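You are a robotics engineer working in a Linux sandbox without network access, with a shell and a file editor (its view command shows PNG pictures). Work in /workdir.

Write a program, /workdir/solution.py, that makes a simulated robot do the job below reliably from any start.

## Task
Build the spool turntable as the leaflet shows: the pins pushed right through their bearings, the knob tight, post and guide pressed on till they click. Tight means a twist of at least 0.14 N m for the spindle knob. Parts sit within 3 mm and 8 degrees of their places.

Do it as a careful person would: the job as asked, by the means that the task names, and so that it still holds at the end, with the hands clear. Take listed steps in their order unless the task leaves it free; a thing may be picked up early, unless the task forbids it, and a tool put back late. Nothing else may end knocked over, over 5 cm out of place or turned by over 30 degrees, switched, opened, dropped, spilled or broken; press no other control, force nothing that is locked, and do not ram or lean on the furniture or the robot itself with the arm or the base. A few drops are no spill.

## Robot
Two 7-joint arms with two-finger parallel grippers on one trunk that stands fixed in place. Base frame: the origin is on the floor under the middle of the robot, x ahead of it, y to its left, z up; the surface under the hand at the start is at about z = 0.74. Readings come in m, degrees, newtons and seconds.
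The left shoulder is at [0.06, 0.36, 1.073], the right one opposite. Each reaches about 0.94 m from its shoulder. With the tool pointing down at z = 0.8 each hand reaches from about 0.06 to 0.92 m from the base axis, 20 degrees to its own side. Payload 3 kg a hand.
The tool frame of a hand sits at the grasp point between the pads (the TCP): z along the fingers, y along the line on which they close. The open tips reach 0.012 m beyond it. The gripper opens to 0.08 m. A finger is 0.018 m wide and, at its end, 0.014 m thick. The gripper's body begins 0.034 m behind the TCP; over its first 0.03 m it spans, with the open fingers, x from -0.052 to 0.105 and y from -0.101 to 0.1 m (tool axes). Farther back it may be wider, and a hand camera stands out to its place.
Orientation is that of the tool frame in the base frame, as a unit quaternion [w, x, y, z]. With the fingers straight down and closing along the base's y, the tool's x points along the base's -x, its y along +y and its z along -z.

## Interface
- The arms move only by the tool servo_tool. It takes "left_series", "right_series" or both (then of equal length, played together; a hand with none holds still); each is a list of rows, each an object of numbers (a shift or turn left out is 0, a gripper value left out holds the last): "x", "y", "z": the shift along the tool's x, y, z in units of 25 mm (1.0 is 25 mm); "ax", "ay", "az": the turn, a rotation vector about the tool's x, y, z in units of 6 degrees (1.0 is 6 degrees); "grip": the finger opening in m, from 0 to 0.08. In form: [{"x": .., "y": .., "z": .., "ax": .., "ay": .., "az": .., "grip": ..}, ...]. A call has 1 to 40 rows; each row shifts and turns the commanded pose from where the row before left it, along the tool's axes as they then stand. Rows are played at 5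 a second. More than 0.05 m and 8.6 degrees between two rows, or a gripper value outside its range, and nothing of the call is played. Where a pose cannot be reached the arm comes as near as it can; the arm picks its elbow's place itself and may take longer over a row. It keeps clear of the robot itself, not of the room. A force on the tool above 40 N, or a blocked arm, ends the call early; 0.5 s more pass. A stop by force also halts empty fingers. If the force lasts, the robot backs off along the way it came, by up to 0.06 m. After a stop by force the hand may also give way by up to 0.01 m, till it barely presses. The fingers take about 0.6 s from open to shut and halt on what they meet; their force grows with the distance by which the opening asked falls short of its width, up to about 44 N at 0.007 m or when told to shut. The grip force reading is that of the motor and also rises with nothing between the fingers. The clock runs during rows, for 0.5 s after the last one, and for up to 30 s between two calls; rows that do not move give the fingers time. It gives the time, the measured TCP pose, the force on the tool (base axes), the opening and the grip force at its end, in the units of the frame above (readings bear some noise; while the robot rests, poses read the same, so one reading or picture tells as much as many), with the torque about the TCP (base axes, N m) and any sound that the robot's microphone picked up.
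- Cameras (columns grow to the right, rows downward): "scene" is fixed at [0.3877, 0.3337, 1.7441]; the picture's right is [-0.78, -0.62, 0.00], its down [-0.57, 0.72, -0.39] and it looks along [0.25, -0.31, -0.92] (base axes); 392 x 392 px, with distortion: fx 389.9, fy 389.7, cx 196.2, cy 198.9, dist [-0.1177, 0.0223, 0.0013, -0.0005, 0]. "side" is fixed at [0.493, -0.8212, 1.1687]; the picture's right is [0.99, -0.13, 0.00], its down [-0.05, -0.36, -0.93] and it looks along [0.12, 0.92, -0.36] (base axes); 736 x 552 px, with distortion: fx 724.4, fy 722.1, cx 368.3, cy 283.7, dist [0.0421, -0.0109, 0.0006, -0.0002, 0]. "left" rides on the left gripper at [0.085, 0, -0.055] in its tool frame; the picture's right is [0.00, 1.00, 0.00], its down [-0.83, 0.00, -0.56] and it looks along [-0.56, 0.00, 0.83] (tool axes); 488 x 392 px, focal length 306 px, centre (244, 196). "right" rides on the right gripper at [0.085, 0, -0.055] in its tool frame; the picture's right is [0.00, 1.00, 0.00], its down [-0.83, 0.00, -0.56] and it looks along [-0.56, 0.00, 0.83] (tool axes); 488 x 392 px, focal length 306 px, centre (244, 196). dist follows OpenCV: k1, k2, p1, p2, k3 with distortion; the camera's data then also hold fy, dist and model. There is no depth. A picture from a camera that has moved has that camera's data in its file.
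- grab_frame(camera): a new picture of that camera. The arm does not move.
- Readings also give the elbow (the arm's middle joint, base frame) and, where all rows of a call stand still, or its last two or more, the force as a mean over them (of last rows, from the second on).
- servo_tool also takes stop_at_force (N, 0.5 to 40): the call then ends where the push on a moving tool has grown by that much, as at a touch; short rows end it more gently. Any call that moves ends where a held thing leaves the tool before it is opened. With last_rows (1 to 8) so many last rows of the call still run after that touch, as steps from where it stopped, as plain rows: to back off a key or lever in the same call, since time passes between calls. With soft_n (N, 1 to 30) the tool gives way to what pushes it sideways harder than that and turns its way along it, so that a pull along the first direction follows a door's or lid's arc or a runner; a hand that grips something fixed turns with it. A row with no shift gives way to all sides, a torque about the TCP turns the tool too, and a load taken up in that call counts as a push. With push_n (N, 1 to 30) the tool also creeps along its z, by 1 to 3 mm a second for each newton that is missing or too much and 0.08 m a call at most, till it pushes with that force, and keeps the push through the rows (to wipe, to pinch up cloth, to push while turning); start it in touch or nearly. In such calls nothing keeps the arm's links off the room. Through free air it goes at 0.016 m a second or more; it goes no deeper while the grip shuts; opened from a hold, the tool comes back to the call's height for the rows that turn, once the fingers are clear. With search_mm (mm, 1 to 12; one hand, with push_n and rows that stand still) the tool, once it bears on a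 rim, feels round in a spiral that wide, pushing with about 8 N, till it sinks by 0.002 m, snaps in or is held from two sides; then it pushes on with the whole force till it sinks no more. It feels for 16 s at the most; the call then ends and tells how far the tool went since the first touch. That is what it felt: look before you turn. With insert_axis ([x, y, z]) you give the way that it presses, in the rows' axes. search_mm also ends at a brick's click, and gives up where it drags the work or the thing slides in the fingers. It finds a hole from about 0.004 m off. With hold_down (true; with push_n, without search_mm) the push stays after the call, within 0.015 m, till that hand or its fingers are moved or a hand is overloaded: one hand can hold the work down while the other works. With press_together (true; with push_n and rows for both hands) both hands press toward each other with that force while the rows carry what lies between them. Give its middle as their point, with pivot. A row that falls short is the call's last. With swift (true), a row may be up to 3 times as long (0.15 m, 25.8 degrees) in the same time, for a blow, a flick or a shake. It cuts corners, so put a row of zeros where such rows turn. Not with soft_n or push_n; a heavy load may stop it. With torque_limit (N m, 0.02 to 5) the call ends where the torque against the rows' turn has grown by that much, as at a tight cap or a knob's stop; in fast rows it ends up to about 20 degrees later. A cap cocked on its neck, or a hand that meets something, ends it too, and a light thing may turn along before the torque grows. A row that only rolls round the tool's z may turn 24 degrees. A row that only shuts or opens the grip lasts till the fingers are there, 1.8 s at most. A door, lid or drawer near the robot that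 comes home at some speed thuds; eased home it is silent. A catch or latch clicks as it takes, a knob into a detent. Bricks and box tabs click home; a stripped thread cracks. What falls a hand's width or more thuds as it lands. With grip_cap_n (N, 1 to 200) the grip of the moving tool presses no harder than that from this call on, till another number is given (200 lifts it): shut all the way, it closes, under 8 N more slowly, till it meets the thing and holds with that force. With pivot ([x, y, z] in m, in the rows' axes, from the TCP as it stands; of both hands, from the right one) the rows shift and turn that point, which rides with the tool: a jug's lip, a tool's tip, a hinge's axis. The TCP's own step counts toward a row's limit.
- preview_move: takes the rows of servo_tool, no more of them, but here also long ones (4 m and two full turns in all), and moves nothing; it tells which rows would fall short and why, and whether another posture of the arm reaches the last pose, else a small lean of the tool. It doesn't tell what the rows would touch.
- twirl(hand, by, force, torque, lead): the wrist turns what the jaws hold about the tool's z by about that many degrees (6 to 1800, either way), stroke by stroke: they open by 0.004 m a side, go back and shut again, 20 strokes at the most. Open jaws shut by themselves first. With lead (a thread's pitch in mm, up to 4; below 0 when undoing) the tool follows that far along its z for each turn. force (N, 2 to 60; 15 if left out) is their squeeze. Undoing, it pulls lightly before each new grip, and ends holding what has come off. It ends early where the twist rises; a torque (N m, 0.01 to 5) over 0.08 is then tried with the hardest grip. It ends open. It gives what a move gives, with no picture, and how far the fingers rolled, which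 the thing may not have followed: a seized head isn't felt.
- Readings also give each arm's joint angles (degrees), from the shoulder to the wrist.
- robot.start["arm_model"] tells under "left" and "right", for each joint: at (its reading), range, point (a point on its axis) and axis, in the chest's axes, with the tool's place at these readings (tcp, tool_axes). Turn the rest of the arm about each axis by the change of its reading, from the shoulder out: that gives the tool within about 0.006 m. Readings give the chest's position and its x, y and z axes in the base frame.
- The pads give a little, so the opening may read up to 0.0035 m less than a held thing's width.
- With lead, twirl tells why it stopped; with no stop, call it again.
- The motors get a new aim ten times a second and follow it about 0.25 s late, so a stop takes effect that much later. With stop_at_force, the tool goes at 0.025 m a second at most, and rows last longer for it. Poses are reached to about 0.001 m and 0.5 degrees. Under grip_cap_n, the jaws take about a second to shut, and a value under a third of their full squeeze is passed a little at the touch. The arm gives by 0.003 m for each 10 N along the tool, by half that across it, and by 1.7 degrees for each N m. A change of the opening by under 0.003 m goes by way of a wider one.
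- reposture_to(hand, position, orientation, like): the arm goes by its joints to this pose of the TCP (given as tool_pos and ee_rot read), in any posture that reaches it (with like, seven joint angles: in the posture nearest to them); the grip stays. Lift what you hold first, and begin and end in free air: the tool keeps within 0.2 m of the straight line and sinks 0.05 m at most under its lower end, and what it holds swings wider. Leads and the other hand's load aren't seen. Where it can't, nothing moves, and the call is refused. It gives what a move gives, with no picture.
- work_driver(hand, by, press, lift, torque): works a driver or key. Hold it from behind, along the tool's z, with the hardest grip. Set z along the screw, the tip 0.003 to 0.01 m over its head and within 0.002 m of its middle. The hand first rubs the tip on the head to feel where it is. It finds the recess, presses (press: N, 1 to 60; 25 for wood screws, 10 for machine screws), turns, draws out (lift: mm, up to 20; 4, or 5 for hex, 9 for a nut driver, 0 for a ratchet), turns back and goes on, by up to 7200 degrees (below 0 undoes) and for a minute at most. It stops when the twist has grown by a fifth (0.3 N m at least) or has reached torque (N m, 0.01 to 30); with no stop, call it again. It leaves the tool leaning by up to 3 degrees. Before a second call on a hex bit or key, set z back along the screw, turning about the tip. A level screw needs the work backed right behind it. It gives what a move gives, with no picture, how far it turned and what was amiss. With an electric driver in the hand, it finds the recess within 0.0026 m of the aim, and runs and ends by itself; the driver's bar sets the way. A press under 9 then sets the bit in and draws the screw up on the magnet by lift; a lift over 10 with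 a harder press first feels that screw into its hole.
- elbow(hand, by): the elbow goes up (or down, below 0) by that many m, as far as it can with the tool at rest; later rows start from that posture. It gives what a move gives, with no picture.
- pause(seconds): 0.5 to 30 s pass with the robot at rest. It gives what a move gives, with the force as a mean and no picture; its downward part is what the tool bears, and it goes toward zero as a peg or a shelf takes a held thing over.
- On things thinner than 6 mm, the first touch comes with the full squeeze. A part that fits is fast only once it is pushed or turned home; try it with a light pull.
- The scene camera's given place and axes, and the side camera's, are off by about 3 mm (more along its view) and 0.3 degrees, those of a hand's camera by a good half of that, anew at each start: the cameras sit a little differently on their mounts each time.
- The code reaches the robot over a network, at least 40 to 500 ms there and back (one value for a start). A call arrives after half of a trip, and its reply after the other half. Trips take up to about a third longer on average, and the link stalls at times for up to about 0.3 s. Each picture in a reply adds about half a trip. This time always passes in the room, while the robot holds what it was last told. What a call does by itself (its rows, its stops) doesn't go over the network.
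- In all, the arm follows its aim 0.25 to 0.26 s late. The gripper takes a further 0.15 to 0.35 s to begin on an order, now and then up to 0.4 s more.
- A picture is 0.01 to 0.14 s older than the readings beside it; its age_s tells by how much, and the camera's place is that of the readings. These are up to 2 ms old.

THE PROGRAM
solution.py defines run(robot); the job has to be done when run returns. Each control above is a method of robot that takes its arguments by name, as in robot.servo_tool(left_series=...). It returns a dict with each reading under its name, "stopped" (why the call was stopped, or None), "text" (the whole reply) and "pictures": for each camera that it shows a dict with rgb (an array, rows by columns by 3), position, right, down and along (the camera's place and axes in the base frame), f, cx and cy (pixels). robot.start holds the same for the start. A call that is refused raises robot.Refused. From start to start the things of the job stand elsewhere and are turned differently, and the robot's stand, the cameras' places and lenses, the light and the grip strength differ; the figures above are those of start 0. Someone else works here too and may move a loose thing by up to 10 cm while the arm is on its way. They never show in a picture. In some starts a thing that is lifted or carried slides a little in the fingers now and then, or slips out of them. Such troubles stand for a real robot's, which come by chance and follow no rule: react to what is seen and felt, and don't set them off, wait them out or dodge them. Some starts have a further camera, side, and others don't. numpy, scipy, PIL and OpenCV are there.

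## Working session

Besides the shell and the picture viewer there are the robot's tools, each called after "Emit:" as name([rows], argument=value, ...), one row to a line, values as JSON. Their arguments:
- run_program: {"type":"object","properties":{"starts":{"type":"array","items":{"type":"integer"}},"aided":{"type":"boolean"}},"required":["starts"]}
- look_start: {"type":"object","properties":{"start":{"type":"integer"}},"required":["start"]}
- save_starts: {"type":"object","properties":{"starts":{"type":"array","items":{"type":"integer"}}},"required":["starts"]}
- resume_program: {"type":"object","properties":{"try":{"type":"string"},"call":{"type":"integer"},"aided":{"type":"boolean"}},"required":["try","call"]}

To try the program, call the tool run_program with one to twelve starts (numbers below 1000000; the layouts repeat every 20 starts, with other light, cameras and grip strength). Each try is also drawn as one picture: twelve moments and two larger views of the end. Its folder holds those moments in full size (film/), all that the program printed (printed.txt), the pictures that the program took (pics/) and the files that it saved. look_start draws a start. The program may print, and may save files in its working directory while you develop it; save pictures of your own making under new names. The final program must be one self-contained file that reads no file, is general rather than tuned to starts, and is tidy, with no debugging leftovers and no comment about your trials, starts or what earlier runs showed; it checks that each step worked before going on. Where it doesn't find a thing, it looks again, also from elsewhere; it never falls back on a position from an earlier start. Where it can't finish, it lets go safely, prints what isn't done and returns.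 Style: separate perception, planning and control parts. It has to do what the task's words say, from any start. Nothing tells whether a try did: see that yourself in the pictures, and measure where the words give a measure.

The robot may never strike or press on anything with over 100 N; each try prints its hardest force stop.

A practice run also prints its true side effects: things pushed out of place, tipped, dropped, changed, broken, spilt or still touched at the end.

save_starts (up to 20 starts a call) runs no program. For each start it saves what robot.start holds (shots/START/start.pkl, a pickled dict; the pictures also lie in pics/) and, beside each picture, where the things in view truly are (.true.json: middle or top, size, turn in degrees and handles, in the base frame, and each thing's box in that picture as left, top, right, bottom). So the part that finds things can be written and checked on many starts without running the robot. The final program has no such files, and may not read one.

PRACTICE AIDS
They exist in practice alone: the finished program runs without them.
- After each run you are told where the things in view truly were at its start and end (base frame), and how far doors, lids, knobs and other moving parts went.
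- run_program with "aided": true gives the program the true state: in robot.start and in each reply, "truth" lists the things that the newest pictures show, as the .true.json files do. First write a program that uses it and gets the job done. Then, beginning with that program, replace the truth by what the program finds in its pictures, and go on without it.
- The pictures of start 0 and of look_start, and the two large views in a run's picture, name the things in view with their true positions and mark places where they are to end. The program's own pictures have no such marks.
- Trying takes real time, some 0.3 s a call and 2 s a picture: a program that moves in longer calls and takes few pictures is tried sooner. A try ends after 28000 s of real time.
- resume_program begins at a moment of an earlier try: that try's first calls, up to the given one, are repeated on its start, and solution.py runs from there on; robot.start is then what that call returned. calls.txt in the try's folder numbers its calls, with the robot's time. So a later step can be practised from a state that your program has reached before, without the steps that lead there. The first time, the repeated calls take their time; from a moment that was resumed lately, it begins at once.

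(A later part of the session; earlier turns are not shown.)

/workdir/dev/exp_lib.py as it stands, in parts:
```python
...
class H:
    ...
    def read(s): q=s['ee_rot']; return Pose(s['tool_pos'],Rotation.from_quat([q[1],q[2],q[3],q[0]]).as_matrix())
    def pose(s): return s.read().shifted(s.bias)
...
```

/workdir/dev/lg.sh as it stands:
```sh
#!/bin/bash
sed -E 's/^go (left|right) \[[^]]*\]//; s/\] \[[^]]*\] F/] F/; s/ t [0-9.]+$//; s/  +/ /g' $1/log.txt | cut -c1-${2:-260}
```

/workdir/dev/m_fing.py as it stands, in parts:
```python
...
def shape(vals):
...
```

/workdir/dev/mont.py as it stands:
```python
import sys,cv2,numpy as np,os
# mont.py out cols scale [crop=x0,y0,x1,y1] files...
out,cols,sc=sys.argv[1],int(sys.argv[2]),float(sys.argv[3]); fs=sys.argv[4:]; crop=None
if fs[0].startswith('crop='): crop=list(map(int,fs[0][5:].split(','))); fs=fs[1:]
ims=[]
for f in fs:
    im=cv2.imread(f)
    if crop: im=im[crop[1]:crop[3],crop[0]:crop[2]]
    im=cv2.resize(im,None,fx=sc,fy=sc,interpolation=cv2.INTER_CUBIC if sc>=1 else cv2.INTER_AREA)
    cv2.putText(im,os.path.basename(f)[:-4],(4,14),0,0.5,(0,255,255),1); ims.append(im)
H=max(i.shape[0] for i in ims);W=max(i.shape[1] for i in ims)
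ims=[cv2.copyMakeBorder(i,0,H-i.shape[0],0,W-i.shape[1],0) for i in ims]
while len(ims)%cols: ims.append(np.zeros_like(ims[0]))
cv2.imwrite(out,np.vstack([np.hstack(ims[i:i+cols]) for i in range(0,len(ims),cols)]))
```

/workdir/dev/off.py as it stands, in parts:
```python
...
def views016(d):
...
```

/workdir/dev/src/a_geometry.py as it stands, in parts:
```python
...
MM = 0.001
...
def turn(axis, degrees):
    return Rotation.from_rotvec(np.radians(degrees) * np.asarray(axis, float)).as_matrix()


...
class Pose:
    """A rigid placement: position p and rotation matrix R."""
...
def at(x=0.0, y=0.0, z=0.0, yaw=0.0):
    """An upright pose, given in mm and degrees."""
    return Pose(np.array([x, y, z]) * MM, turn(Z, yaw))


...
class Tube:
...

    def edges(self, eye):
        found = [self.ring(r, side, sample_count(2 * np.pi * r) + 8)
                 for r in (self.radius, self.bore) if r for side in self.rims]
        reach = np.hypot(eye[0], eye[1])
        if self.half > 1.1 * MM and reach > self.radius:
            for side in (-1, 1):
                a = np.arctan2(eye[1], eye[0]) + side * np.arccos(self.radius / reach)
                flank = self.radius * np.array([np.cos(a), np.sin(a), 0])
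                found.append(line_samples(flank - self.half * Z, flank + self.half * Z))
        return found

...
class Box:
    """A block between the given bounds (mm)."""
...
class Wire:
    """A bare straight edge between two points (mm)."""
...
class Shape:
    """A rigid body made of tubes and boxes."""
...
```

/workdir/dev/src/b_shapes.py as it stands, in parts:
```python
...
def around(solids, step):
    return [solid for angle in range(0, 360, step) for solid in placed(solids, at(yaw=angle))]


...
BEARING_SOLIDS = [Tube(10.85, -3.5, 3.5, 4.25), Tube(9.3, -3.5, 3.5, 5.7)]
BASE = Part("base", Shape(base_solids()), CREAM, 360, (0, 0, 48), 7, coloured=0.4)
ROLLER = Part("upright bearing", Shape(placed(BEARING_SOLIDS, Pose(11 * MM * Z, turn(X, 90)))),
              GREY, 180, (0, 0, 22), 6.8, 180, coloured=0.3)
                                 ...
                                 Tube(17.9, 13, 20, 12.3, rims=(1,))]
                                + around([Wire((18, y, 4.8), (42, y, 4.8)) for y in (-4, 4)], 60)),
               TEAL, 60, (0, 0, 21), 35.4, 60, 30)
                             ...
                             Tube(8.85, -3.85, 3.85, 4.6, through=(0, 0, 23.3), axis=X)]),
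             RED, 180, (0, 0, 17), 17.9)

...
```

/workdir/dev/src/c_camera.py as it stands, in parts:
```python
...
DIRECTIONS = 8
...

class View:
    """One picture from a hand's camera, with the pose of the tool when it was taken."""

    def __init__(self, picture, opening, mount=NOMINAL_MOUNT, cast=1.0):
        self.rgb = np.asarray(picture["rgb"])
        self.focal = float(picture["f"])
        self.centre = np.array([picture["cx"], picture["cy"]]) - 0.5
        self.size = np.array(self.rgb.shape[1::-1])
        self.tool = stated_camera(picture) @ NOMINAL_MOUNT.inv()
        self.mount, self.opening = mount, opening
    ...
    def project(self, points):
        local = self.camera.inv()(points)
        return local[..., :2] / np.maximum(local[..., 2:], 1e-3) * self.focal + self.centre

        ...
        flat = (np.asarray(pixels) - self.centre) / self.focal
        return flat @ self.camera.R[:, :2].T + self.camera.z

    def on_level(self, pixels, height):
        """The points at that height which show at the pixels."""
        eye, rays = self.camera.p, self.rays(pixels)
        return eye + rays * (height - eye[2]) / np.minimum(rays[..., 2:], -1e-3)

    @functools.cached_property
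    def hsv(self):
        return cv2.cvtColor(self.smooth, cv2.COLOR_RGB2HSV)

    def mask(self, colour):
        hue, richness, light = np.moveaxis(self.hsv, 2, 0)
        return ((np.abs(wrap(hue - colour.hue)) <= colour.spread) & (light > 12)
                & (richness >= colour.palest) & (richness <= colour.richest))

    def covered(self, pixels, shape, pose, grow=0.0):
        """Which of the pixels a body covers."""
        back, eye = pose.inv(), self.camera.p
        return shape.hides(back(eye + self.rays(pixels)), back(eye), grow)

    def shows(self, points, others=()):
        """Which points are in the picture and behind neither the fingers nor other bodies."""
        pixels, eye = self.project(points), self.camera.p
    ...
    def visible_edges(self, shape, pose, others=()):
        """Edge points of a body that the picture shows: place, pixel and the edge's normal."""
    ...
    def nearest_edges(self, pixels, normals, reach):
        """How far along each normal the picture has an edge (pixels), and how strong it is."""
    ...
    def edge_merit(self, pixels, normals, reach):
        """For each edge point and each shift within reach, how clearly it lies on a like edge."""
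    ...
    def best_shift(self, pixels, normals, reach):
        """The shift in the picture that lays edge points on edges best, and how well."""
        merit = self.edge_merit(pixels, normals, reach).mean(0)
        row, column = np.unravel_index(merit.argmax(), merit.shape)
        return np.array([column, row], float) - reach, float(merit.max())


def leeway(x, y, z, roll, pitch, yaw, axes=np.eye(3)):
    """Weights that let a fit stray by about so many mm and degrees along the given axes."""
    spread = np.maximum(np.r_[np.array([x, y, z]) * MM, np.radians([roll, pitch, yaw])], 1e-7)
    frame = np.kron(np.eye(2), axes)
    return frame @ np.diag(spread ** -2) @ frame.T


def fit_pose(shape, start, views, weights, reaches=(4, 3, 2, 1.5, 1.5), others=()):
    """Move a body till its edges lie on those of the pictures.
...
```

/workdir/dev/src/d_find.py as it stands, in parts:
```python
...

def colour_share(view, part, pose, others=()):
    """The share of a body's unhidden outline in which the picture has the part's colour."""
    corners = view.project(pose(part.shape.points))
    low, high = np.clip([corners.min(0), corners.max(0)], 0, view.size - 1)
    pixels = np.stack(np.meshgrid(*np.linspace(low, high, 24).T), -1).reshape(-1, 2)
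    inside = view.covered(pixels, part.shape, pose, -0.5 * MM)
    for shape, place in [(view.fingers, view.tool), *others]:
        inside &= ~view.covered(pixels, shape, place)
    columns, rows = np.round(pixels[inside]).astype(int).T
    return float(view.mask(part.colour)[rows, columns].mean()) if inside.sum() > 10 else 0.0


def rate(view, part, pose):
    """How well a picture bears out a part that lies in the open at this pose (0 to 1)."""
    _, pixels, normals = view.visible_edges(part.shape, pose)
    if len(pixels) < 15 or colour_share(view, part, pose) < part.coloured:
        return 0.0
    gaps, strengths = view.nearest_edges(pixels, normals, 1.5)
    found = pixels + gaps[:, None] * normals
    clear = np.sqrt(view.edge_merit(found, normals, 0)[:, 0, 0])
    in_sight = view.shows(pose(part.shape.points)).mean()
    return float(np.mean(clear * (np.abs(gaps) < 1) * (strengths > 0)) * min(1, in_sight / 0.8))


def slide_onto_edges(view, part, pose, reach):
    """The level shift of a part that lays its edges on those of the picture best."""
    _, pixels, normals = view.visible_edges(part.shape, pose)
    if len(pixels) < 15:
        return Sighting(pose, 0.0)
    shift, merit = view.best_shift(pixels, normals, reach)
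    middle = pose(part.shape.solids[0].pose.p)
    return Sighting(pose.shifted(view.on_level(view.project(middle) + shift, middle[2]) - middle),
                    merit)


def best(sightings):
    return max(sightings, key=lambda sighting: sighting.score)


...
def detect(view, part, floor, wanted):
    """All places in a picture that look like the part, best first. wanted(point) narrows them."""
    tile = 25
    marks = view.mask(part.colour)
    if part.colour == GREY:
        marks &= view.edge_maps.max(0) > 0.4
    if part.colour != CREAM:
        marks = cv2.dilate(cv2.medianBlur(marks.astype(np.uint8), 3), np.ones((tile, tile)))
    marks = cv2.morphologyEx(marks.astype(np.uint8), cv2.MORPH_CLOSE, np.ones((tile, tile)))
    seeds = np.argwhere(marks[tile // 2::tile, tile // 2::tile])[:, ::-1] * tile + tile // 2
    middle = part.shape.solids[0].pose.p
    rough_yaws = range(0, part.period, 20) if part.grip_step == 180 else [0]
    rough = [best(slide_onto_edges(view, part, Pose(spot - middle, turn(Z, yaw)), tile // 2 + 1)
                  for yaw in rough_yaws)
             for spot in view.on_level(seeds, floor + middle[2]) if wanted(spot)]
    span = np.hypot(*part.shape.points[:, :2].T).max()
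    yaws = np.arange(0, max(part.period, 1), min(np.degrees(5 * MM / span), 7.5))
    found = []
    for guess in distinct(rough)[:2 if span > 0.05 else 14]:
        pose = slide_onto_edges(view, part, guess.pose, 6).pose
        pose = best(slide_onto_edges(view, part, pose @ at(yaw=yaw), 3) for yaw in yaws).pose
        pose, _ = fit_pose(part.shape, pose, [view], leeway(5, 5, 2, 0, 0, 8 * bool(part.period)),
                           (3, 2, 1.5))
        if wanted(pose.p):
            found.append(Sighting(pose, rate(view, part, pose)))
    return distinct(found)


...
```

```bash
cd /workdir; dev/lg.sh runs/006_start3 170 | head -24; echo; grep -n "force stop\|blocked\|stopped" runs/0{06,09,10}_start3/log.txt | head; python3 dev/mont.py v/a.png 2 1.0 shots/0/pics/000_side.png shots/3/pics/000_scene.png 2>/dev/null || ls shots/0 shots/0/pics
```

```text
 err [-0.7 0.9 0.6] F [-0.3, -0.2, 0.3]
 err [-0.2 -0.8 -0.5] F [-0.4, -0.4, 0.8]
mount [ 0.7 -1.2 5.4] 0.9761904761904762
fit base [509.8 -3.9 740.1] d [0.8 0.1 0.1] [ 0. -0. -0.3] 0.76
 err [ 1.8 -2.9 -0. ] F [-0.1, -0.2, 0.4]
 err [ 0.6 -1.4 -0.6] F [0.2, 0.4, -0.2]
fit bearing [540.5 398.6 757. ] d [ 1.5 -0.4 -0. ] [-0. 0. 0.3] 0.93
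 err [-0.6 -0.6 -0.2] F [0.2, -0.7, 0.6]
grip 0 0.0069 16.5
 err [-0.7 0.3 -1.6] F [-0.4, -0.3, -1.1]
 err [ 0.4 -0.5 -0.8] F [-0.2, 0.0, -1.0]
 err [ 0. 0.4 -0.3] F [0.5, 0.4, 0.3]
fit base [509.7 -4. 740.5] d [-0. -0.1 0.4] [ 0. -0. 0.] 0.7
 err [-0.2 0.7 -0.5] F [0.5, 0.4, 0.2]
 fine [-0.4 -0.6 -0.4]
 fine [-0.3 1. -0.5]
 fine [-0.8 -0.6 -0.5]
 >> ["stopped in row 7 (left hand): the force on the tool changed by as much as was asked; the commanded pose now lies on the row's line, as far along as the tool got"]
 err [ 0.8 -0.7 7.8] F [-0.7, 0.7, 0.1]
grip 0.016 0.016 0.0
 err [-1.1 -0.1 -0.7] F [-0.2, 0.5, -0.7]
 err [ 0.6 1. -1.8] F [0.7, -1.2, -0.3]
 err [ 0.1 1.5 -1.8] F [-0.4, -0.7, 0.1]
fit bearing [534.1 344. 757. ] d [ 1.1 0. -0. ] [-0. 0. -0.] 0.81

runs/006_start3/log.txt:18:   >> ["stopped in row 7 (left hand): the force on the tool changed by as much as was asked; the commanded pose now lies on the row's line, as far along as the tool got"]
runs/006_start3/log.txt:33:   >> ["stopped in row 6 (left hand): the force on the tool changed by as much as was asked; the commanded pose now lies on the row's line, as far along as the tool got"]
runs/006_start3/log.txt:142:   >> ["stopped in row 8 (right hand): the force on the tool changed by as much as was asked; the commanded pose now lies on the row's line, as far along as the tool got"]
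runs/009_start3/log.txt:62:   >> ["stopped in row 37 (right hand): the force on the tool changed by as much as was asked; the commanded pose now lies on the row's line, as far along as the tool got"]
runs/010_start3/log.txt:4:   >> ["stopped in row 8 (left hand): the force on the tool changed by as much as was asked; the commanded pose now lies on the row's line, as far along as the tool got"]
runs/010_start3/log.txt:15:   >> ["stopped in row 8 (left hand): the force on the tool changed by as much as was asked; the commanded pose now lies on the row's line, as far along as the tool got"]
runs/010_start3/log.txt:29:   >> ["stopped in row 10 (left hand): the force on the tool changed by as much as was asked; the commanded pose now lies on the row's line, as far along as the tool got"]
runs/010_start3/log.txt:46:   >> ["stopped in row 10 (right hand): the force on the tool changed by as much as was asked; the commanded pose now lies on the row's line, as far along as the tool got"]
runs/010_start3/log.txt:52:   >> ['stopped in row 2 (right hand): the force on the tool passed its limit at 40 N (the readings are from after the stop); the commanded pose is now the measured one']
runs/010_start3/log.txt:65:   >> ['stopped in row 8 (right hand): the force on the tool passed its limit at 40 N (the readings are from after the stop); the commanded pose is now the measured one']
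```

View /workdir/start0/pics/000_side.png

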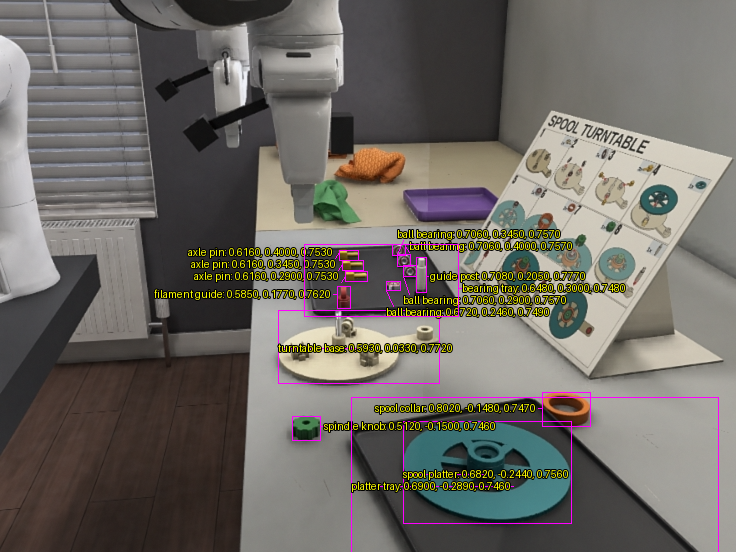

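```bash
cd /workdir; dev/lg.sh runs/006_start3 150 | sed -n 36,48p; grep -n "post" runs/006_start3/log.txt runs/009_start3/log.txt runs/010_start3/log.txt | cut -c1-200| head; dev/lg.sh runs/009_start3 150 | tail -22;  dev/lg.sh runs/010_start3 150 | head -36
```

```text
 err [-0.1 0.4 -1. ] F [-1.3, 0.0, 0.1]
 err [-2.4 -0.2 0.6] F [-0.3, -0.4, 0.3]
 err [-1.4 0.8 0.6] F [-0.6, 0.5, 0.1]
fit bearing [529.8 289. 757. ] d [ 1.8 -0. -0. ] [-0. 0. 0.1] 0.8
 err [-0.2 0.3 4.6] F [-0.4, 1.0, 7.9]
grip 0 0.0068 25.6
 err [0. 0. 0.8] F [0.2, 0.0, -0.5]
 err [-0.2 0.1 1.1] F [0.7, -0.8, -0.4]
 err [ 0.4 2.1 -0.6] F [0.8, -0.2, 0.3]
fit base [509.6 -4.3 740.3] d [ 0.2 -0.2 -0.1] [ 0. -0. -0.1] 0.63
 err [0.6 1.1 0.5] F [-0.1, -0.8, -0.1]
 fine [-0.2 0.5 0.4]
 err [-0.5 -1.3 0.3] F [0.6, -0.4, 0.5]
runs/006_start3/log.txt:166:   truth guide post [0.521, 0.204, 0.777] -95.0 0 [0.746, 0.809]
runs/009_start3/log.txt:76:   truth guide post [0.521, 0.204, 0.777] -95.0 0 [0.746, 0.809]
 truth spool platter [0.508, -0.003, 0.826] -90.0 0 [0.816, 0.836]
 truth platter tray [0.498, -0.28, 0.746] -90.0 0 [0.74, 0.753]
fit base [508.4 -4.3 740.4] d [-0. 0.1 0.2] [-0. 0. 0.] 0.41
 err [ 0.5 -0.1 0. ] F [0.1, 0.3, -0.9]
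 err [-0.2 -0.9 0.2] F [0.2, -0.4, -0.1]
 err [-0.3 -0.6 -0.2] F [-0.2, 1.4, -0.8]
 >> ["stopped in row 37 (right hand): the force on the tool changed by as much as was asked; the commanded pose now lies on the row's line, as far alo
 st [509.1 -4.9 793.9] yaw -0.0 F [-0.7, -0.4, 0.8] T [0.04, 0.01, 0.0] w 0.0354
 truth turntable base [0.535, 0.01, 0.772] 29.0 0 [0.74, 0.805]
 truth spool platter [0.509, -0.005, 0.782] -90.0 0 [0.772, 0.792]
 truth platter tray [0.498, -0.28, 0.746] -90.0 0 [0.74, 0.753]
grip 0.05 0.0507 0.1
 truth turntable base [0.535, 0.01, 0.772] 29.0 0 [0.74, 0.805]
 truth axle pin [0.51, 0.054, 0.762] 179.0 90 [0.754, 0.769]
 truth axle pin [0.457, -0.033, 0.762] -61.0 90 [0.754, 0.769]
 truth axle pin [0.559, -0.035, 0.762] 58.0 90 [0.754, 0.769]
 truth spool platter [0.509, -0.005, 0.782] -90.0 0 [0.772, 0.792]
 truth spindle knob [0.363, -0.287, 0.746] 21.0 0 [0.74, 0.753]
 truth platter tray [0.498, -0.28, 0.746] -90.0 0 [0.74, 0.753]
fit bearing [479.3 253.9 749. ] d [ 1.3 -0.1 0. ] [-0. -0. -0.] 0.75
 truth guide post [0.521, 0.204, 0.777] -95.0 0 [0.746, 0.809]
 truth filament guide [0.426, 0.179, 0.762] 160.0 0 [0.746, 0.778]
grip 0.08 0.0799 0.1
mount [ 1. -1.3 5.3] 0.9642857142857143
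fit bearing [479.1 253.8 749.1] d [ 1.1 -0.2 0.1] [-0. -0. 0.] 0.8
 >> ["stopped in row 8 (left hand): the force on the tool changed by as much as was asked; the commanded pose now lies on the row's line, as far along
 st [480.1 253.4 758. ] yaw -0.1 F [-0.2, -0.1, 1.0] T [-0.02, -0.03, 0.01] w 0.0399
 st [480.6 253.5 758. ] yaw -0.1 F [0.0, -0.5, 1.0] T [-0.01, 0.06, 0.02] w 0.0399
grip 0 0.0215 16.6
fit base [509.3 -4.6 740.2] d [ 0.6 -0. 0.2] [ 0. -0. 0.1] 0.6
fit platter [510.1 -5.3 772.3] d [ 1.1 -0.3 -0. ] [-0. -0.2 0.8] 0.67
fit bearing [508.2 -4.6 829.7] d [ 0.6 -0.1 -0.2] [ 0.1 0.1 -0. ] 0.82
held [ 0.6 -0.1 9.6]
 err [ 0.2 0.5 -0.6] F [-0.9, -0.3, 0.0]
 err [0. 0.6 0.1] F [-0.5, -0.1, -0.1]
 err [-0.8 -0.1 0.2] F [0.2, -0.1, -0.1]
 >> ["stopped in row 8 (left hand): the force on the tool changed by as much as was asked; the commanded pose now lies on the row's line, as far along
 st [510.8 -4.1 815.6] yaw 0.1 F [0.7, -0.3, -0.9] T [0.0, 0.03, -0.02] w 0.0215
 truth ball bearing [0.51, 0.048, 0.761] -1.0 90 [0.748, 0.775]
 truth ball bearing [0.463, -0.029, 0.761] -61.0 90 [0.749, 0.774]
 truth ball bearing [0.553, -0.031, 0.761] 58.0 90 [0.75, 0.773]
 truth ball bearing [0.508, -0.004, 0.807] -96.0 1 [0.803, 0.81]
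 truth bearing tray [0.471, 0.305, 0.748] -96.0 0 [0.74, 0.756]
grip 0.03 0.0301 0.1
 truth turntable base [0.535, 0.01, 0.772] 29.0 0 [0.74, 0.805]
 truth ball bearing [0.51, 0.048, 0.761] -1.0 90 [0.748, 0.774]
 truth ball bearing [0.463, -0.029, 0.761] -61.0 90 [0.749, 0.774]
 truth ball bearing [0.553, -0.031, 0.761] 56.0 90 [0.75, 0.773]
 truth ball bearing [0.509, -0.005, 0.794] -96.0 6 [0.789, 0.799]
 truth bearing tray [0.471, 0.305, 0.748] -96.0 0 [0.74, 0.756]
 >> ["stopped in row 10 (left hand): the force on the tool changed by as much as was asked; the commanded pose now lies on the row's line, as far alon
 st [509.8 -5.6 805.8] yaw 0.1 F [-0.1, 0.6, 1.1] T [0.05, 0.01, 0.02] w 0.0129
 truth turntable base [0.535, 0.01, 0.772] 29.0 0 [0.74, 0.805]
 truth ball bearing [0.51, 0.048, 0.761] -2.0 90 [0.749, 0.774]
 truth ball bearing [0.463, -0.029, 0.761] -62.0 90 [0.749, 0.774]
 truth ball bearing [0.553, -0.031, 0.761] 58.0 90 [0.749, 0.774]
 truth ball bearing [0.509, -0.005, 0.79] -85.0 0 [0.786, 0.793]
 truth bearing tray [0.471, 0.305, 0.748] -96.0 0 [0.74, 0.756]
```

```bash
cd /workdir; python3 - <<'E'
import pickle,numpy as np
for s in (0,7):
    S=pickle.load(open(f'shots/{s}/start.pkl','rb'))
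    if s==0: print(list(S)); print(S['arm_model'].keys())
    for h in('left','right'):
        m=S['arm_model'][h]
        if s==0 and h=='left': print(m)
        print(m['joints'][1],m['joints'][6] if 'joints' in m else '')
P=np.array([np.r_[S['left_tool_pos'],S['right_tool_pos'],S['chest position'],S['left_width']] for S in (pickle.load(open(f'shots/{s}/start.pkl','rb')) for s in range(20))]); print(P.min(0),P.max(0))
E
grep -h ">>" runs/0*/log.txt | sed -E 's/[0-9.]+/N/g; s/left|right/H/g' | sort | uniq -c | sort -rn | cut -c1-330 | head -24
```

```text
['stopped', 'text', 'time_s', 'left_tool_pos', 'left_ee_rot', 'left_wrist_force', 'left_torque', 'left_width', 'left_grasp_force', 'left_joint angles', 'left_elbow', 'right_tool_pos', 'right_ee_rot', 'right_wrist_force', 'right_torque', 'right_width', 'right_grasp_force', 'right_joint angles', 'right_elbow', 'chest position', 'chest axes', 'pictures', 'arm_model']
dict_keys(['left', 'right'])
{'at': [2.19, -23.28, 4.46, 156.5, 2.42, 46.74, 4.65], 'range': [[-164.0, 164.0], [-99.0, 99.0], [-164.0, 164.0], [6.0, 174.0], [-164.0, 164.0], [-33.0, 179.0], [-209.0, 119.0]], 'point': [[0.06, 0.36, 0.0], [0.06, 0.36, 0.0], [-0.0648, 0.3648, 0.2903], [0.0105, 0.3555, 0.3228], [0.3452, 0.3249, 0.1196], [0.3452, 0.3249, 0.1196], [0.4329, 0.3178, 0.0126]], 'axis': [[0.0, 0.0, -1.0], [0.0382, 0.9993, 0.0], [0.3949, -0.0151, -0.9186], [0.1094, 0.9935, 0.0307], [-0.7259, 0.0588, 0.6853], [0.0807, 0.9967, 0.0], [0.0001, 0.0, 1.0]], 'slides': [False, False, False, False, False, False, False], 'tcp': [0.4329, 0.3178, -0.0874], 'tool_axes': [[-1.0, -0.0004, 0.0001], [-0.0004, 1.0, 0.0], [-0.0001, 0.0, -1.0]]}
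     15    >> ['stops so far: N, the hardest at N N']
     13    >> ["stopped in row N (H hand): the force on the tool changed by as much as was asked; the commanded pose now lies on the row's line, as far along as the tool got"]
      3    >> ['stopped in row N (H hand): the force on the tool passed its limit at N N (the readings are from after the stop); the commanded pose is now the measured one']
      2    >> ['stopped in row N (H hand): the torque grew by the amount asked; the commanded pose is now the measured one']
      2    >> ['heard: snap']
      2    >> ['fingers rolled: N', 'strokes: N']
      2    >> ['H hand out of reach, approached as far as the arm can: row N (row N: joint N, N at its end (N is at the shoulder); short by N m and N degrees)']
      1    >> ['stops so far: N, the hardest at N N', 'stopped in row N (H hand): the force on the tool passed its limit at N N (the readings are from after the stop); the commanded pose is now the measured one']
      1    >> ['fingers rolled: N', 'strokes: N', 'stopped: the grip shut on nothing']
      1    >> ["H hand out of reach, approached as far as the arm can: row N (row N: the arm can't take that pose from this posture; short by N m and N degrees)", 'stops so far: N, the hardest at N N']Traceback (most recent call last):
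  File "<stdin>", line 8, in <module>
KeyError: 'joints'
```

```bash
cd /workdir; python3 - <<'E'
import pickle,numpy as np
np.set_printoptions(suppress=True,precision=3,linewidth=200)
SS=[pickle.load(open(f'shots/{s}/start.pkl','rb')) for s in range(20)]
for h in('left','right'):
    m=SS[0]['arm_model'][h]; print(m['range'][6],m['point'][0],m['axis'][6])
P=np.array([np.r_[S['left_tool_pos'],S['right_tool_pos'],S['chest position'],S['left_width'],S['left_ee_rot']] for S in SS]); print(P.min(0),P.max(0),sep='\n')
E
grep -h "out of reach" runs/0*/log.txt | cut -c1-260; grep -h "^s[lr]" runs/016_start20/log.txt; cat dev/reach.py | head -20
```

```text
[-209.0, 119.0] [0.06, 0.36, 0.0] [0.0001, 0.0, 1.0]
[-209.0, 119.0] [0.06, -0.36, 0.0] [-0.0001, -0.0001, -1.0]
[ 0.369  0.198  0.986  0.406 -0.218  0.985 -0.    -0.     1.073  0.08   0.    -0.001  1.     0.   ]
[0.611 0.463 1.084 0.666 0.008 1.088 0.    0.    1.073 0.081 0.    0.    1.    0.   ]
   >> ["left hand out of reach, approached as far as the arm can: row 6 (row 6: the arm can't take that pose from this posture; short by 0.015 m and 0.0 degrees)", 'stops so far: 1, the hardest at 40 N']
   >> ['right hand out of reach, approached as far as the arm can: row 6 (row 6: joint 5, 6 at its end (1 is at the shoulder); short by 0.037 m and 1.0 degrees)']
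   >> ['left hand out of reach, approached as far as the arm can: row 8 (row 8: joint 2, 4 at its end (1 is at the shoulder); short by 0.02 m and 0.0 degrees)']
sl0 [2.6, -36.4, 2.6, 162.6, 0.7, 43.7, 4.6] [-0.062, 0.362, 1.3775]
sl1 [9.7, -20.4, 22.0, 147.6, 3.1, 43.2, 29.1] [0.0153, 0.3364, 1.393]
sl2 [11.0, -8.6, 32.0, 135.2, -3.0, 45.0, 44.8] [0.0727, 0.3151, 1.3954]
sl3 [-3.7, -2.5, 7.5, 136.3, 0.3, 36.1, 3.6] [0.1294, 0.354, 1.3908]
sr0 [15.6, -37.4, -10.9, 162.3, -11.0, 45.2, 13.5] [-0.0602, -0.4084, 1.3734]
sr1 [25.2, -20.3, 5.9, 148.9, -4.3, 42.7, 33.8] [0.0284, -0.3669, 1.3982]
sr3 [14.6, -3.1, -11.2, 136.3, -1.7, 36.8, 4.6] [0.1243, -0.3581, 1.3909]
import pickle,json,glob,numpy as np
exec(open('dev/src/a_geometry.py').read()); exec(open('dev/src/b_shapes.py').read()); exec(open('dev/src/c_camera.py').read()); exec(open('dev/exp_lib.py').read())
for n in range(20):
    tr={}
    for f in glob.glob(f'shots/{n}/pics/*.true.json'):
        j=json.load(open(f)); j=j if isinstance(j,list) else j.get('things',j)
        for t in j: tr[(t['name'],tuple(t.get('centre',[0])))]=t
    T=tposes(tr.values()); B=T['base'][0] if 'base' in T else None
    s=pickle.load(open(f'shots/{n}/start.pkl','rb'))
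    sl=np.array([.06,.36]); sr=np.array([.06,-.36])
    d=lambda P,s:round(float(np.linalg.norm(P.p[:2]-s)),2)
    print(n,'base',B and (B.p[:2].round(2).tolist(),round(heading(B.x)),d(B,sl),d(B,sr)),{k:(d(T[k][0],sl),d(T[k][0],sr)) for k in ('platter','collar','knob','guide','pin','post') if k in T},s['chest position'])
print(json.dumps(s['arm_model']['left']))
```

```bash
cd /workdir/dev/src; python3 - <<'E'
import re
def sub(f,a,b):
    s=open(f).read(); assert s.count(a)==1,(f,a,s.count(a)); open(f,'w').write(s.replace(a,b))
sub('a_geometry.py','''    def edges(self, eye):
        """Points and tangents''','''    @functools.cached_property
    def core(self):
        """The solids that look the same however the body is turned about z, if it has any."""
        solids = [s for s in self.solids if isinstance(s, Tube)
                  and s.pose.z[2] > 0.99 and np.hypot(*s.pose.p[:2]) < 0.1 * MM]
        return Shape(solids) if solids else None

    def edges(self, eye):
        """Points and tangents''')
sub('b_shapes.py',"around([Wire((18, y, 4.8), (42, y, 4.8)) for y in (-4, 4)], 60)","around([Box((17, 43), (-4, 4), (4, 4.8))], 60)")
sub('b_shapes.py',"RED, 180, (0, 0, 17), 17.9)","RED, 180, (0, 0, 30), 7.5, 180, 90)")
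sub('b_shapes.py',"CREAM, 360, (0, 0, 48), 7,","CREAM, 360, (0, 0, 67.5), 7.5,")
sub('d_find.py','''    in_sight = view.shows(pose(part.shape.points)).mean()
    return float(np.mean(clear * (np.abs(gaps) < 1) * (strengths > 0)) * min(1, in_sight / 0.8))
''','''    angles = np.arange(DIRECTIONS) * np.pi / DIRECTIONS
    facing = (normals @ [np.cos(angles), np.sin(angles)]) ** 2
    weakest_way = ((clear * (np.abs(gaps) < 1) * (strengths > 0)) @ facing / facing.sum(0)).min()
    return float(weakest_way * min(1, view.shows(pose(part.shape.points)).mean() / 0.8))
''')
s=open('d_find.py').read()
a=s.index('def slide_onto_edges'); b=s.index('def best(')
s=s[:a]+s[a:b].replace('view, part, pose','view, shape, pose').replace('part.shape','shape').replace('of a part','of a body')+s[b:]
s=s.replace('''    rough_yaws = range(0, part.period, 20) if part.grip_step == 180 else [0]
    rough = [best(slide_onto_edges(view, part, Pose(spot - middle, turn(Z, yaw)), tile // 2 + 1)
                  for yaw in rough_yaws)
''','''    outline = part.shape.core or part.shape
    rough = [best(slide_onto_edges(view, outline, Pose(spot - middle, turn(Z, yaw)), tile // 2 + 1)
                  for yaw in ([0] if part.shape.core else range(0, part.period, 20)))
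''')
s=s.replace('slide_onto_edges(view, part, guess.pose, 6)','slide_onto_edges(view, outline, guess.pose, 6)').replace('''pose = best(slide_onto_edges(view, part, pose @ at(yaw=yaw), 3) for yaw in yaws).pose''','''pose = best(slide_onto_edges(view, part.shape, pose @ at(yaw=yaw), 3) for yaw in yaws).pose''').replace('[:2 if span','[:3 if span')
open('d_find.py','w').write(s)
E
cd /workdir; time OMP_NUM_THREADS=1 python3 dev/t_det.py base roller post guide platter
```

```text
('base', 's') 9 low [(0.54, '36sl2'), (0.58, '20sl2'), (0.58, '34sl2')] med 0.64 fp [(0.44, '22sl2'), (0.17, '31sl2'), (0.17, '21sl2')] yaw 0 t 7.6
('base', 'c') 9 low [(0.53, '36c_base'), (0.58, '24c_base'), (0.64, '20c_base')] med 0.67 fp [(0.15, '27c_base'), (0.13, '36c_base'), (0.13, '29c_base')] yaw 1 t 8.0
('roller', 's') 65 low [(0, '21sl0'), (0, '22sl0'), (0, '22sl0')] med 0.25 fp [(0.81, '27sl0'), (0.8, '34sl0'), (0.72, '30sl3')] yaw 22 t 3.2
('roller', 'c') 29 low [(0.37, '29c_bearing'), (0.46, '24c_bearing'), (0.47, '36c_bearing')] med 0.56 fp [(0.42, '31c_bearing'), (0.33, '30c_bearing'), (0.32, '24c_bearing')] yaw 3 t 1.9
('post', 's') 22 low [(0.49, '24sl3'), (0.58, '31sl3'), (0.59, '24sl0')] med 0.7 fp [(0.67, '29sl3'), (0.55, '22sl3'), (0.47, '31sl3')] yaw 0 t 0.8
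('post', 'c') 12 low [(0.39, '36c_post'), (0.41, '33c_post'), (0.45, '30c_post')] med 0.49 fp [(0.33, '34c_post'), (0.32, '22c_post'), (0.3, '31c_post')] yaw 0 t 0.6
('guide', 's') 11 low [(0, '20sl0'), (0.39, '36sl0'), (0.45, '24sl0')] med 0.55 fp [(0.38, '20sl0'), (0.0, '36sl3'), (0.0, '36sl0')] yaw 27 t 0.3
('guide', 'c') 12 low [(0.49, '36c_guide'), (0.5, '24c_guide'), (0.55, '34c_guide')] med 0.71 fp [(0.33, '29c_guide'), (0.32, '22c_guide'), (0.29, '26c_guide')] yaw 3 t 0.6
('platter', 's') 10 low [(0.62, '20sr3'), (0.65, '22sr0'), (0.65, '29sr0')] med 0.72 fp [(0.24, '20sr0'), (0.19, '36sr0'), (0.18, '30sr3')] yaw 2 t 0.5
('platter', 'c') 12 low [(0.63, '20c_platter'), (0.65, '21c_platter'), (0.65, '22c_platter')] med 0.68 fp [(0.2, '29c_platter'), (0.17, '36c_platter'), (0.16, '24c_platter')] yaw 2 t 0.7
real	2m25.400s
user	4m45.662s
sys	0m0.768s
```

```bash
cd /workdir; cat >> dev/off.py <<'E'
def crop(v,shape,P,others=(),half=None,size=200,text=''):
    _,px,n=v.visible_edges(shape,P,others); c=v.project(P(shape.points)); mid=(c.min(0)+c.max(0))/2; half=half or max(np.ptp(c,axis=0).max()*0.75,20)
    k=size/2/half; M=np.array([[k,0,size/2-k*mid[0]],[0,k,size/2-k*mid[1]]]); im=cv2.warpAffine(v.rgb[:,:,::-1].copy(),M,(size,size),flags=cv2.INTER_CUBIC)
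    if len(px):
        g,s=v.nearest_edges(px,n,1.5)
        for p,ok in zip(px,(abs(g)<0.8)&(s>4)): cv2.circle(im,tuple(np.round((p-mid)*k+size/2).astype(int).tolist()),1 if size>250 else 0,(0,255,0) if ok else (255,0,255),-1)
    cv2.putText(im,text,(2,12),0,0.4,(0,255,255),1); return im
def sheet(ims,cols,out='v/a.png'):
    while len(ims)%cols: ims.append(np.zeros_like(ims[0]))
    cv2.imwrite('/workdir/'+out,np.vstack([np.hstack(ims[i:i+cols]) for i in range(0,len(ims),cols)]))
E
cat > dev/a.py <<'E'
exec(open('/workdir/dev/off.py').read())
ims=[]
for d,n in (('21','sl0'),('22','sl0'),('29','c_bearing'),('36','c_bearing')):
    V,T=views016('runs/016_start'+d); v=V[n]
    for P in T['roller']:
        Q,s=fit_pose(ROLLER.shape,P,[v],leeway(5,5,2,0,0,8),(3,2,1.5))
        ims.append(crop(v,ROLLER.shape,Q,text=f'{d} sup{s:.2f} r{rate(v,ROLLER,Q):.2f} c{colour_share(v,ROLLER,Q):.2f} m{slide_onto_edges(v,ROLLER.shape,Q,2).score:.2f}',size=220))
sheet(ims,6)
E
OMP_NUM_THREADS=1 python3 dev/a.py
```

```text
(no output)
```

View /workdir/v/a.png

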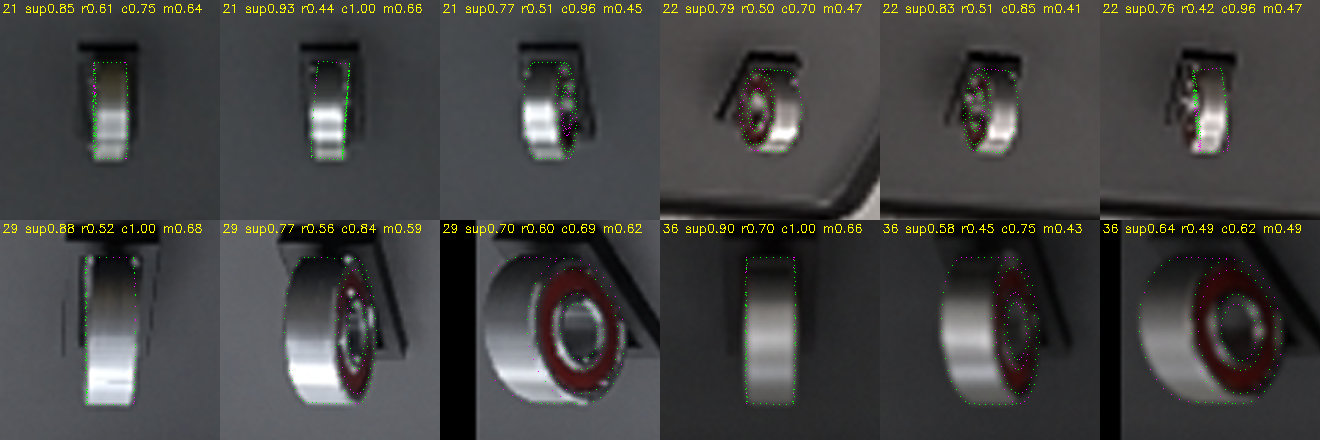

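```bash
cd /workdir/dev/src; cat > ../ed.py <<'E'
def sub(f,a,b):
    f='/workdir/dev/src/'+f; s=open(f).read(); assert s.count(a)==1,(f,a,s.count(a)); open(f,'w').write(s.replace(a,b))
def between(f,a,b,new):
    f='/workdir/dev/src/'+f; s=open(f).read(); assert s.count(a)==1,(a,s.count(a)); i=s.index(a); j=s.index(b,i+1) if b else len(s); open(f,'w').write(s[:i]+new+s[j:])
E
python3 - <<'E'
exec(open('/workdir/dev/ed.py').read())
sub('c_camera.py','''class View:
''','''def weakest_way(merits, normals):
    """The mean merit of edge points, weighted toward the direction in which it is lowest."""
    angles = np.arange(DIRECTIONS) * np.pi / DIRECTIONS
    facing = (np.c_[np.cos(angles), np.sin(angles)] @ normals.T) ** 4 + 1e-6
    return np.tensordot(facing / facing.sum(1, keepdims=True), merits, 1).min(0)


class View:
''')
sub('c_camera.py','merit = self.edge_merit(pixels, normals, reach).mean(0)','merit = weakest_way(self.edge_merit(pixels, normals, reach), normals)')
between('d_find.py','    angles = np.arange(DIRECTIONS)','\n\ndef slide_onto','''    merit = weakest_way(clear * (np.abs(gaps) < 1) * (strengths > 0), normals)
    return float(merit * min(1, view.shows(pose(part.shape.points)).mean() / 0.8))
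''')
E
cd /workdir; time OMP_NUM_THREADS=1 python3 dev/t_det.py roller post guide pin bearing
```

```text
('roller', 's') 65 low [(0, '20sl0'), (0, '22sl3'), (0, '24sl0')] med 0.48 fp [(0.8, '27sl0'), (0.8, '22sl0'), (0.77, '34sl0')] yaw 87 t 3.1
('roller', 'c') 29 low [(0.4, '20c_bearing'), (0.4, '29c_bearing'), (0.43, '36c_bearing')] med 0.53 fp [(0.55, '21c_bearing'), (0.5, '34c_bearing'), (0.5, '30c_bearing')] yaw 4 t 2.0
('post', 's') 22 low [(0.46, '24sl3'), (0.57, '31sl3'), (0.58, '24sl0')] med 0.68 fp [(0.66, '29sl3'), (0.56, '31sl3'), (0.46, '26sl0')] yaw 0 t 0.7
('post', 'c') 12 low [(0.35, '36c_post'), (0.41, '33c_post'), (0.47, '20c_post')] med 0.49 fp [(0.31, '34c_post'), (0.3, '22c_post'), (0.29, '31c_post')] yaw 0 t 0.6
('guide', 's') 11 low [(0, '20sl0'), (0.41, '36sl0'), (0.42, '20sl3')] med 0.53 fp [(0.38, '20sl0'), (0.0, '36sl3'), (0.0, '36sl0')] yaw 29 t 0.3
('guide', 'c') 12 low [(0.38, '24c_guide'), (0.43, '34c_guide'), (0.46, '36c_guide')] med 0.71 fp [(0.33, '29c_guide'), (0.28, '26c_guide'), (0.28, '21c_guide')] yaw 11 t 0.6
('pin', 's') 42 low [(0.54, '31sl0'), (0.55, '20sl3'), (0.56, '31sl0')] med 0.68 fp [(0.38, '27sl0'), (0.36, '30sl3'), (0.33, '34sl0')] yaw 2 t 1.2
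('pin', 'c') 36 low [(0.61, '24c_pin'), (0.65, '29c_pin'), (0.66, '33c_pin')] med 0.78 fp [(0.33, '27c_pin'), (0.29, '34c_pin'), (0.29, '21c_pin')] yaw 2 t 1.7
('bearing', 's') 18 low [(0, '24sl0'), (0.43, '36sl0'), (0.46, '24sl3')] med 0.83 fp [(0.4, '30sl0'), (0.4, '20sl0'), (0.39, '33sl3')] yaw 0 t 0.1
('bearing', 'c') 12 low [(0.55, '36c_flat'), (0.69, '34c_flat'), (0.79, '20c_flat')] med 0.85 fp [(0.36, '21c_flat'), (0.34, '27c_flat'), (0.34, '26c_flat')] yaw 0 t 0.2
real	1m12.358s
user	2m16.792s
sys	0m0.559s
```

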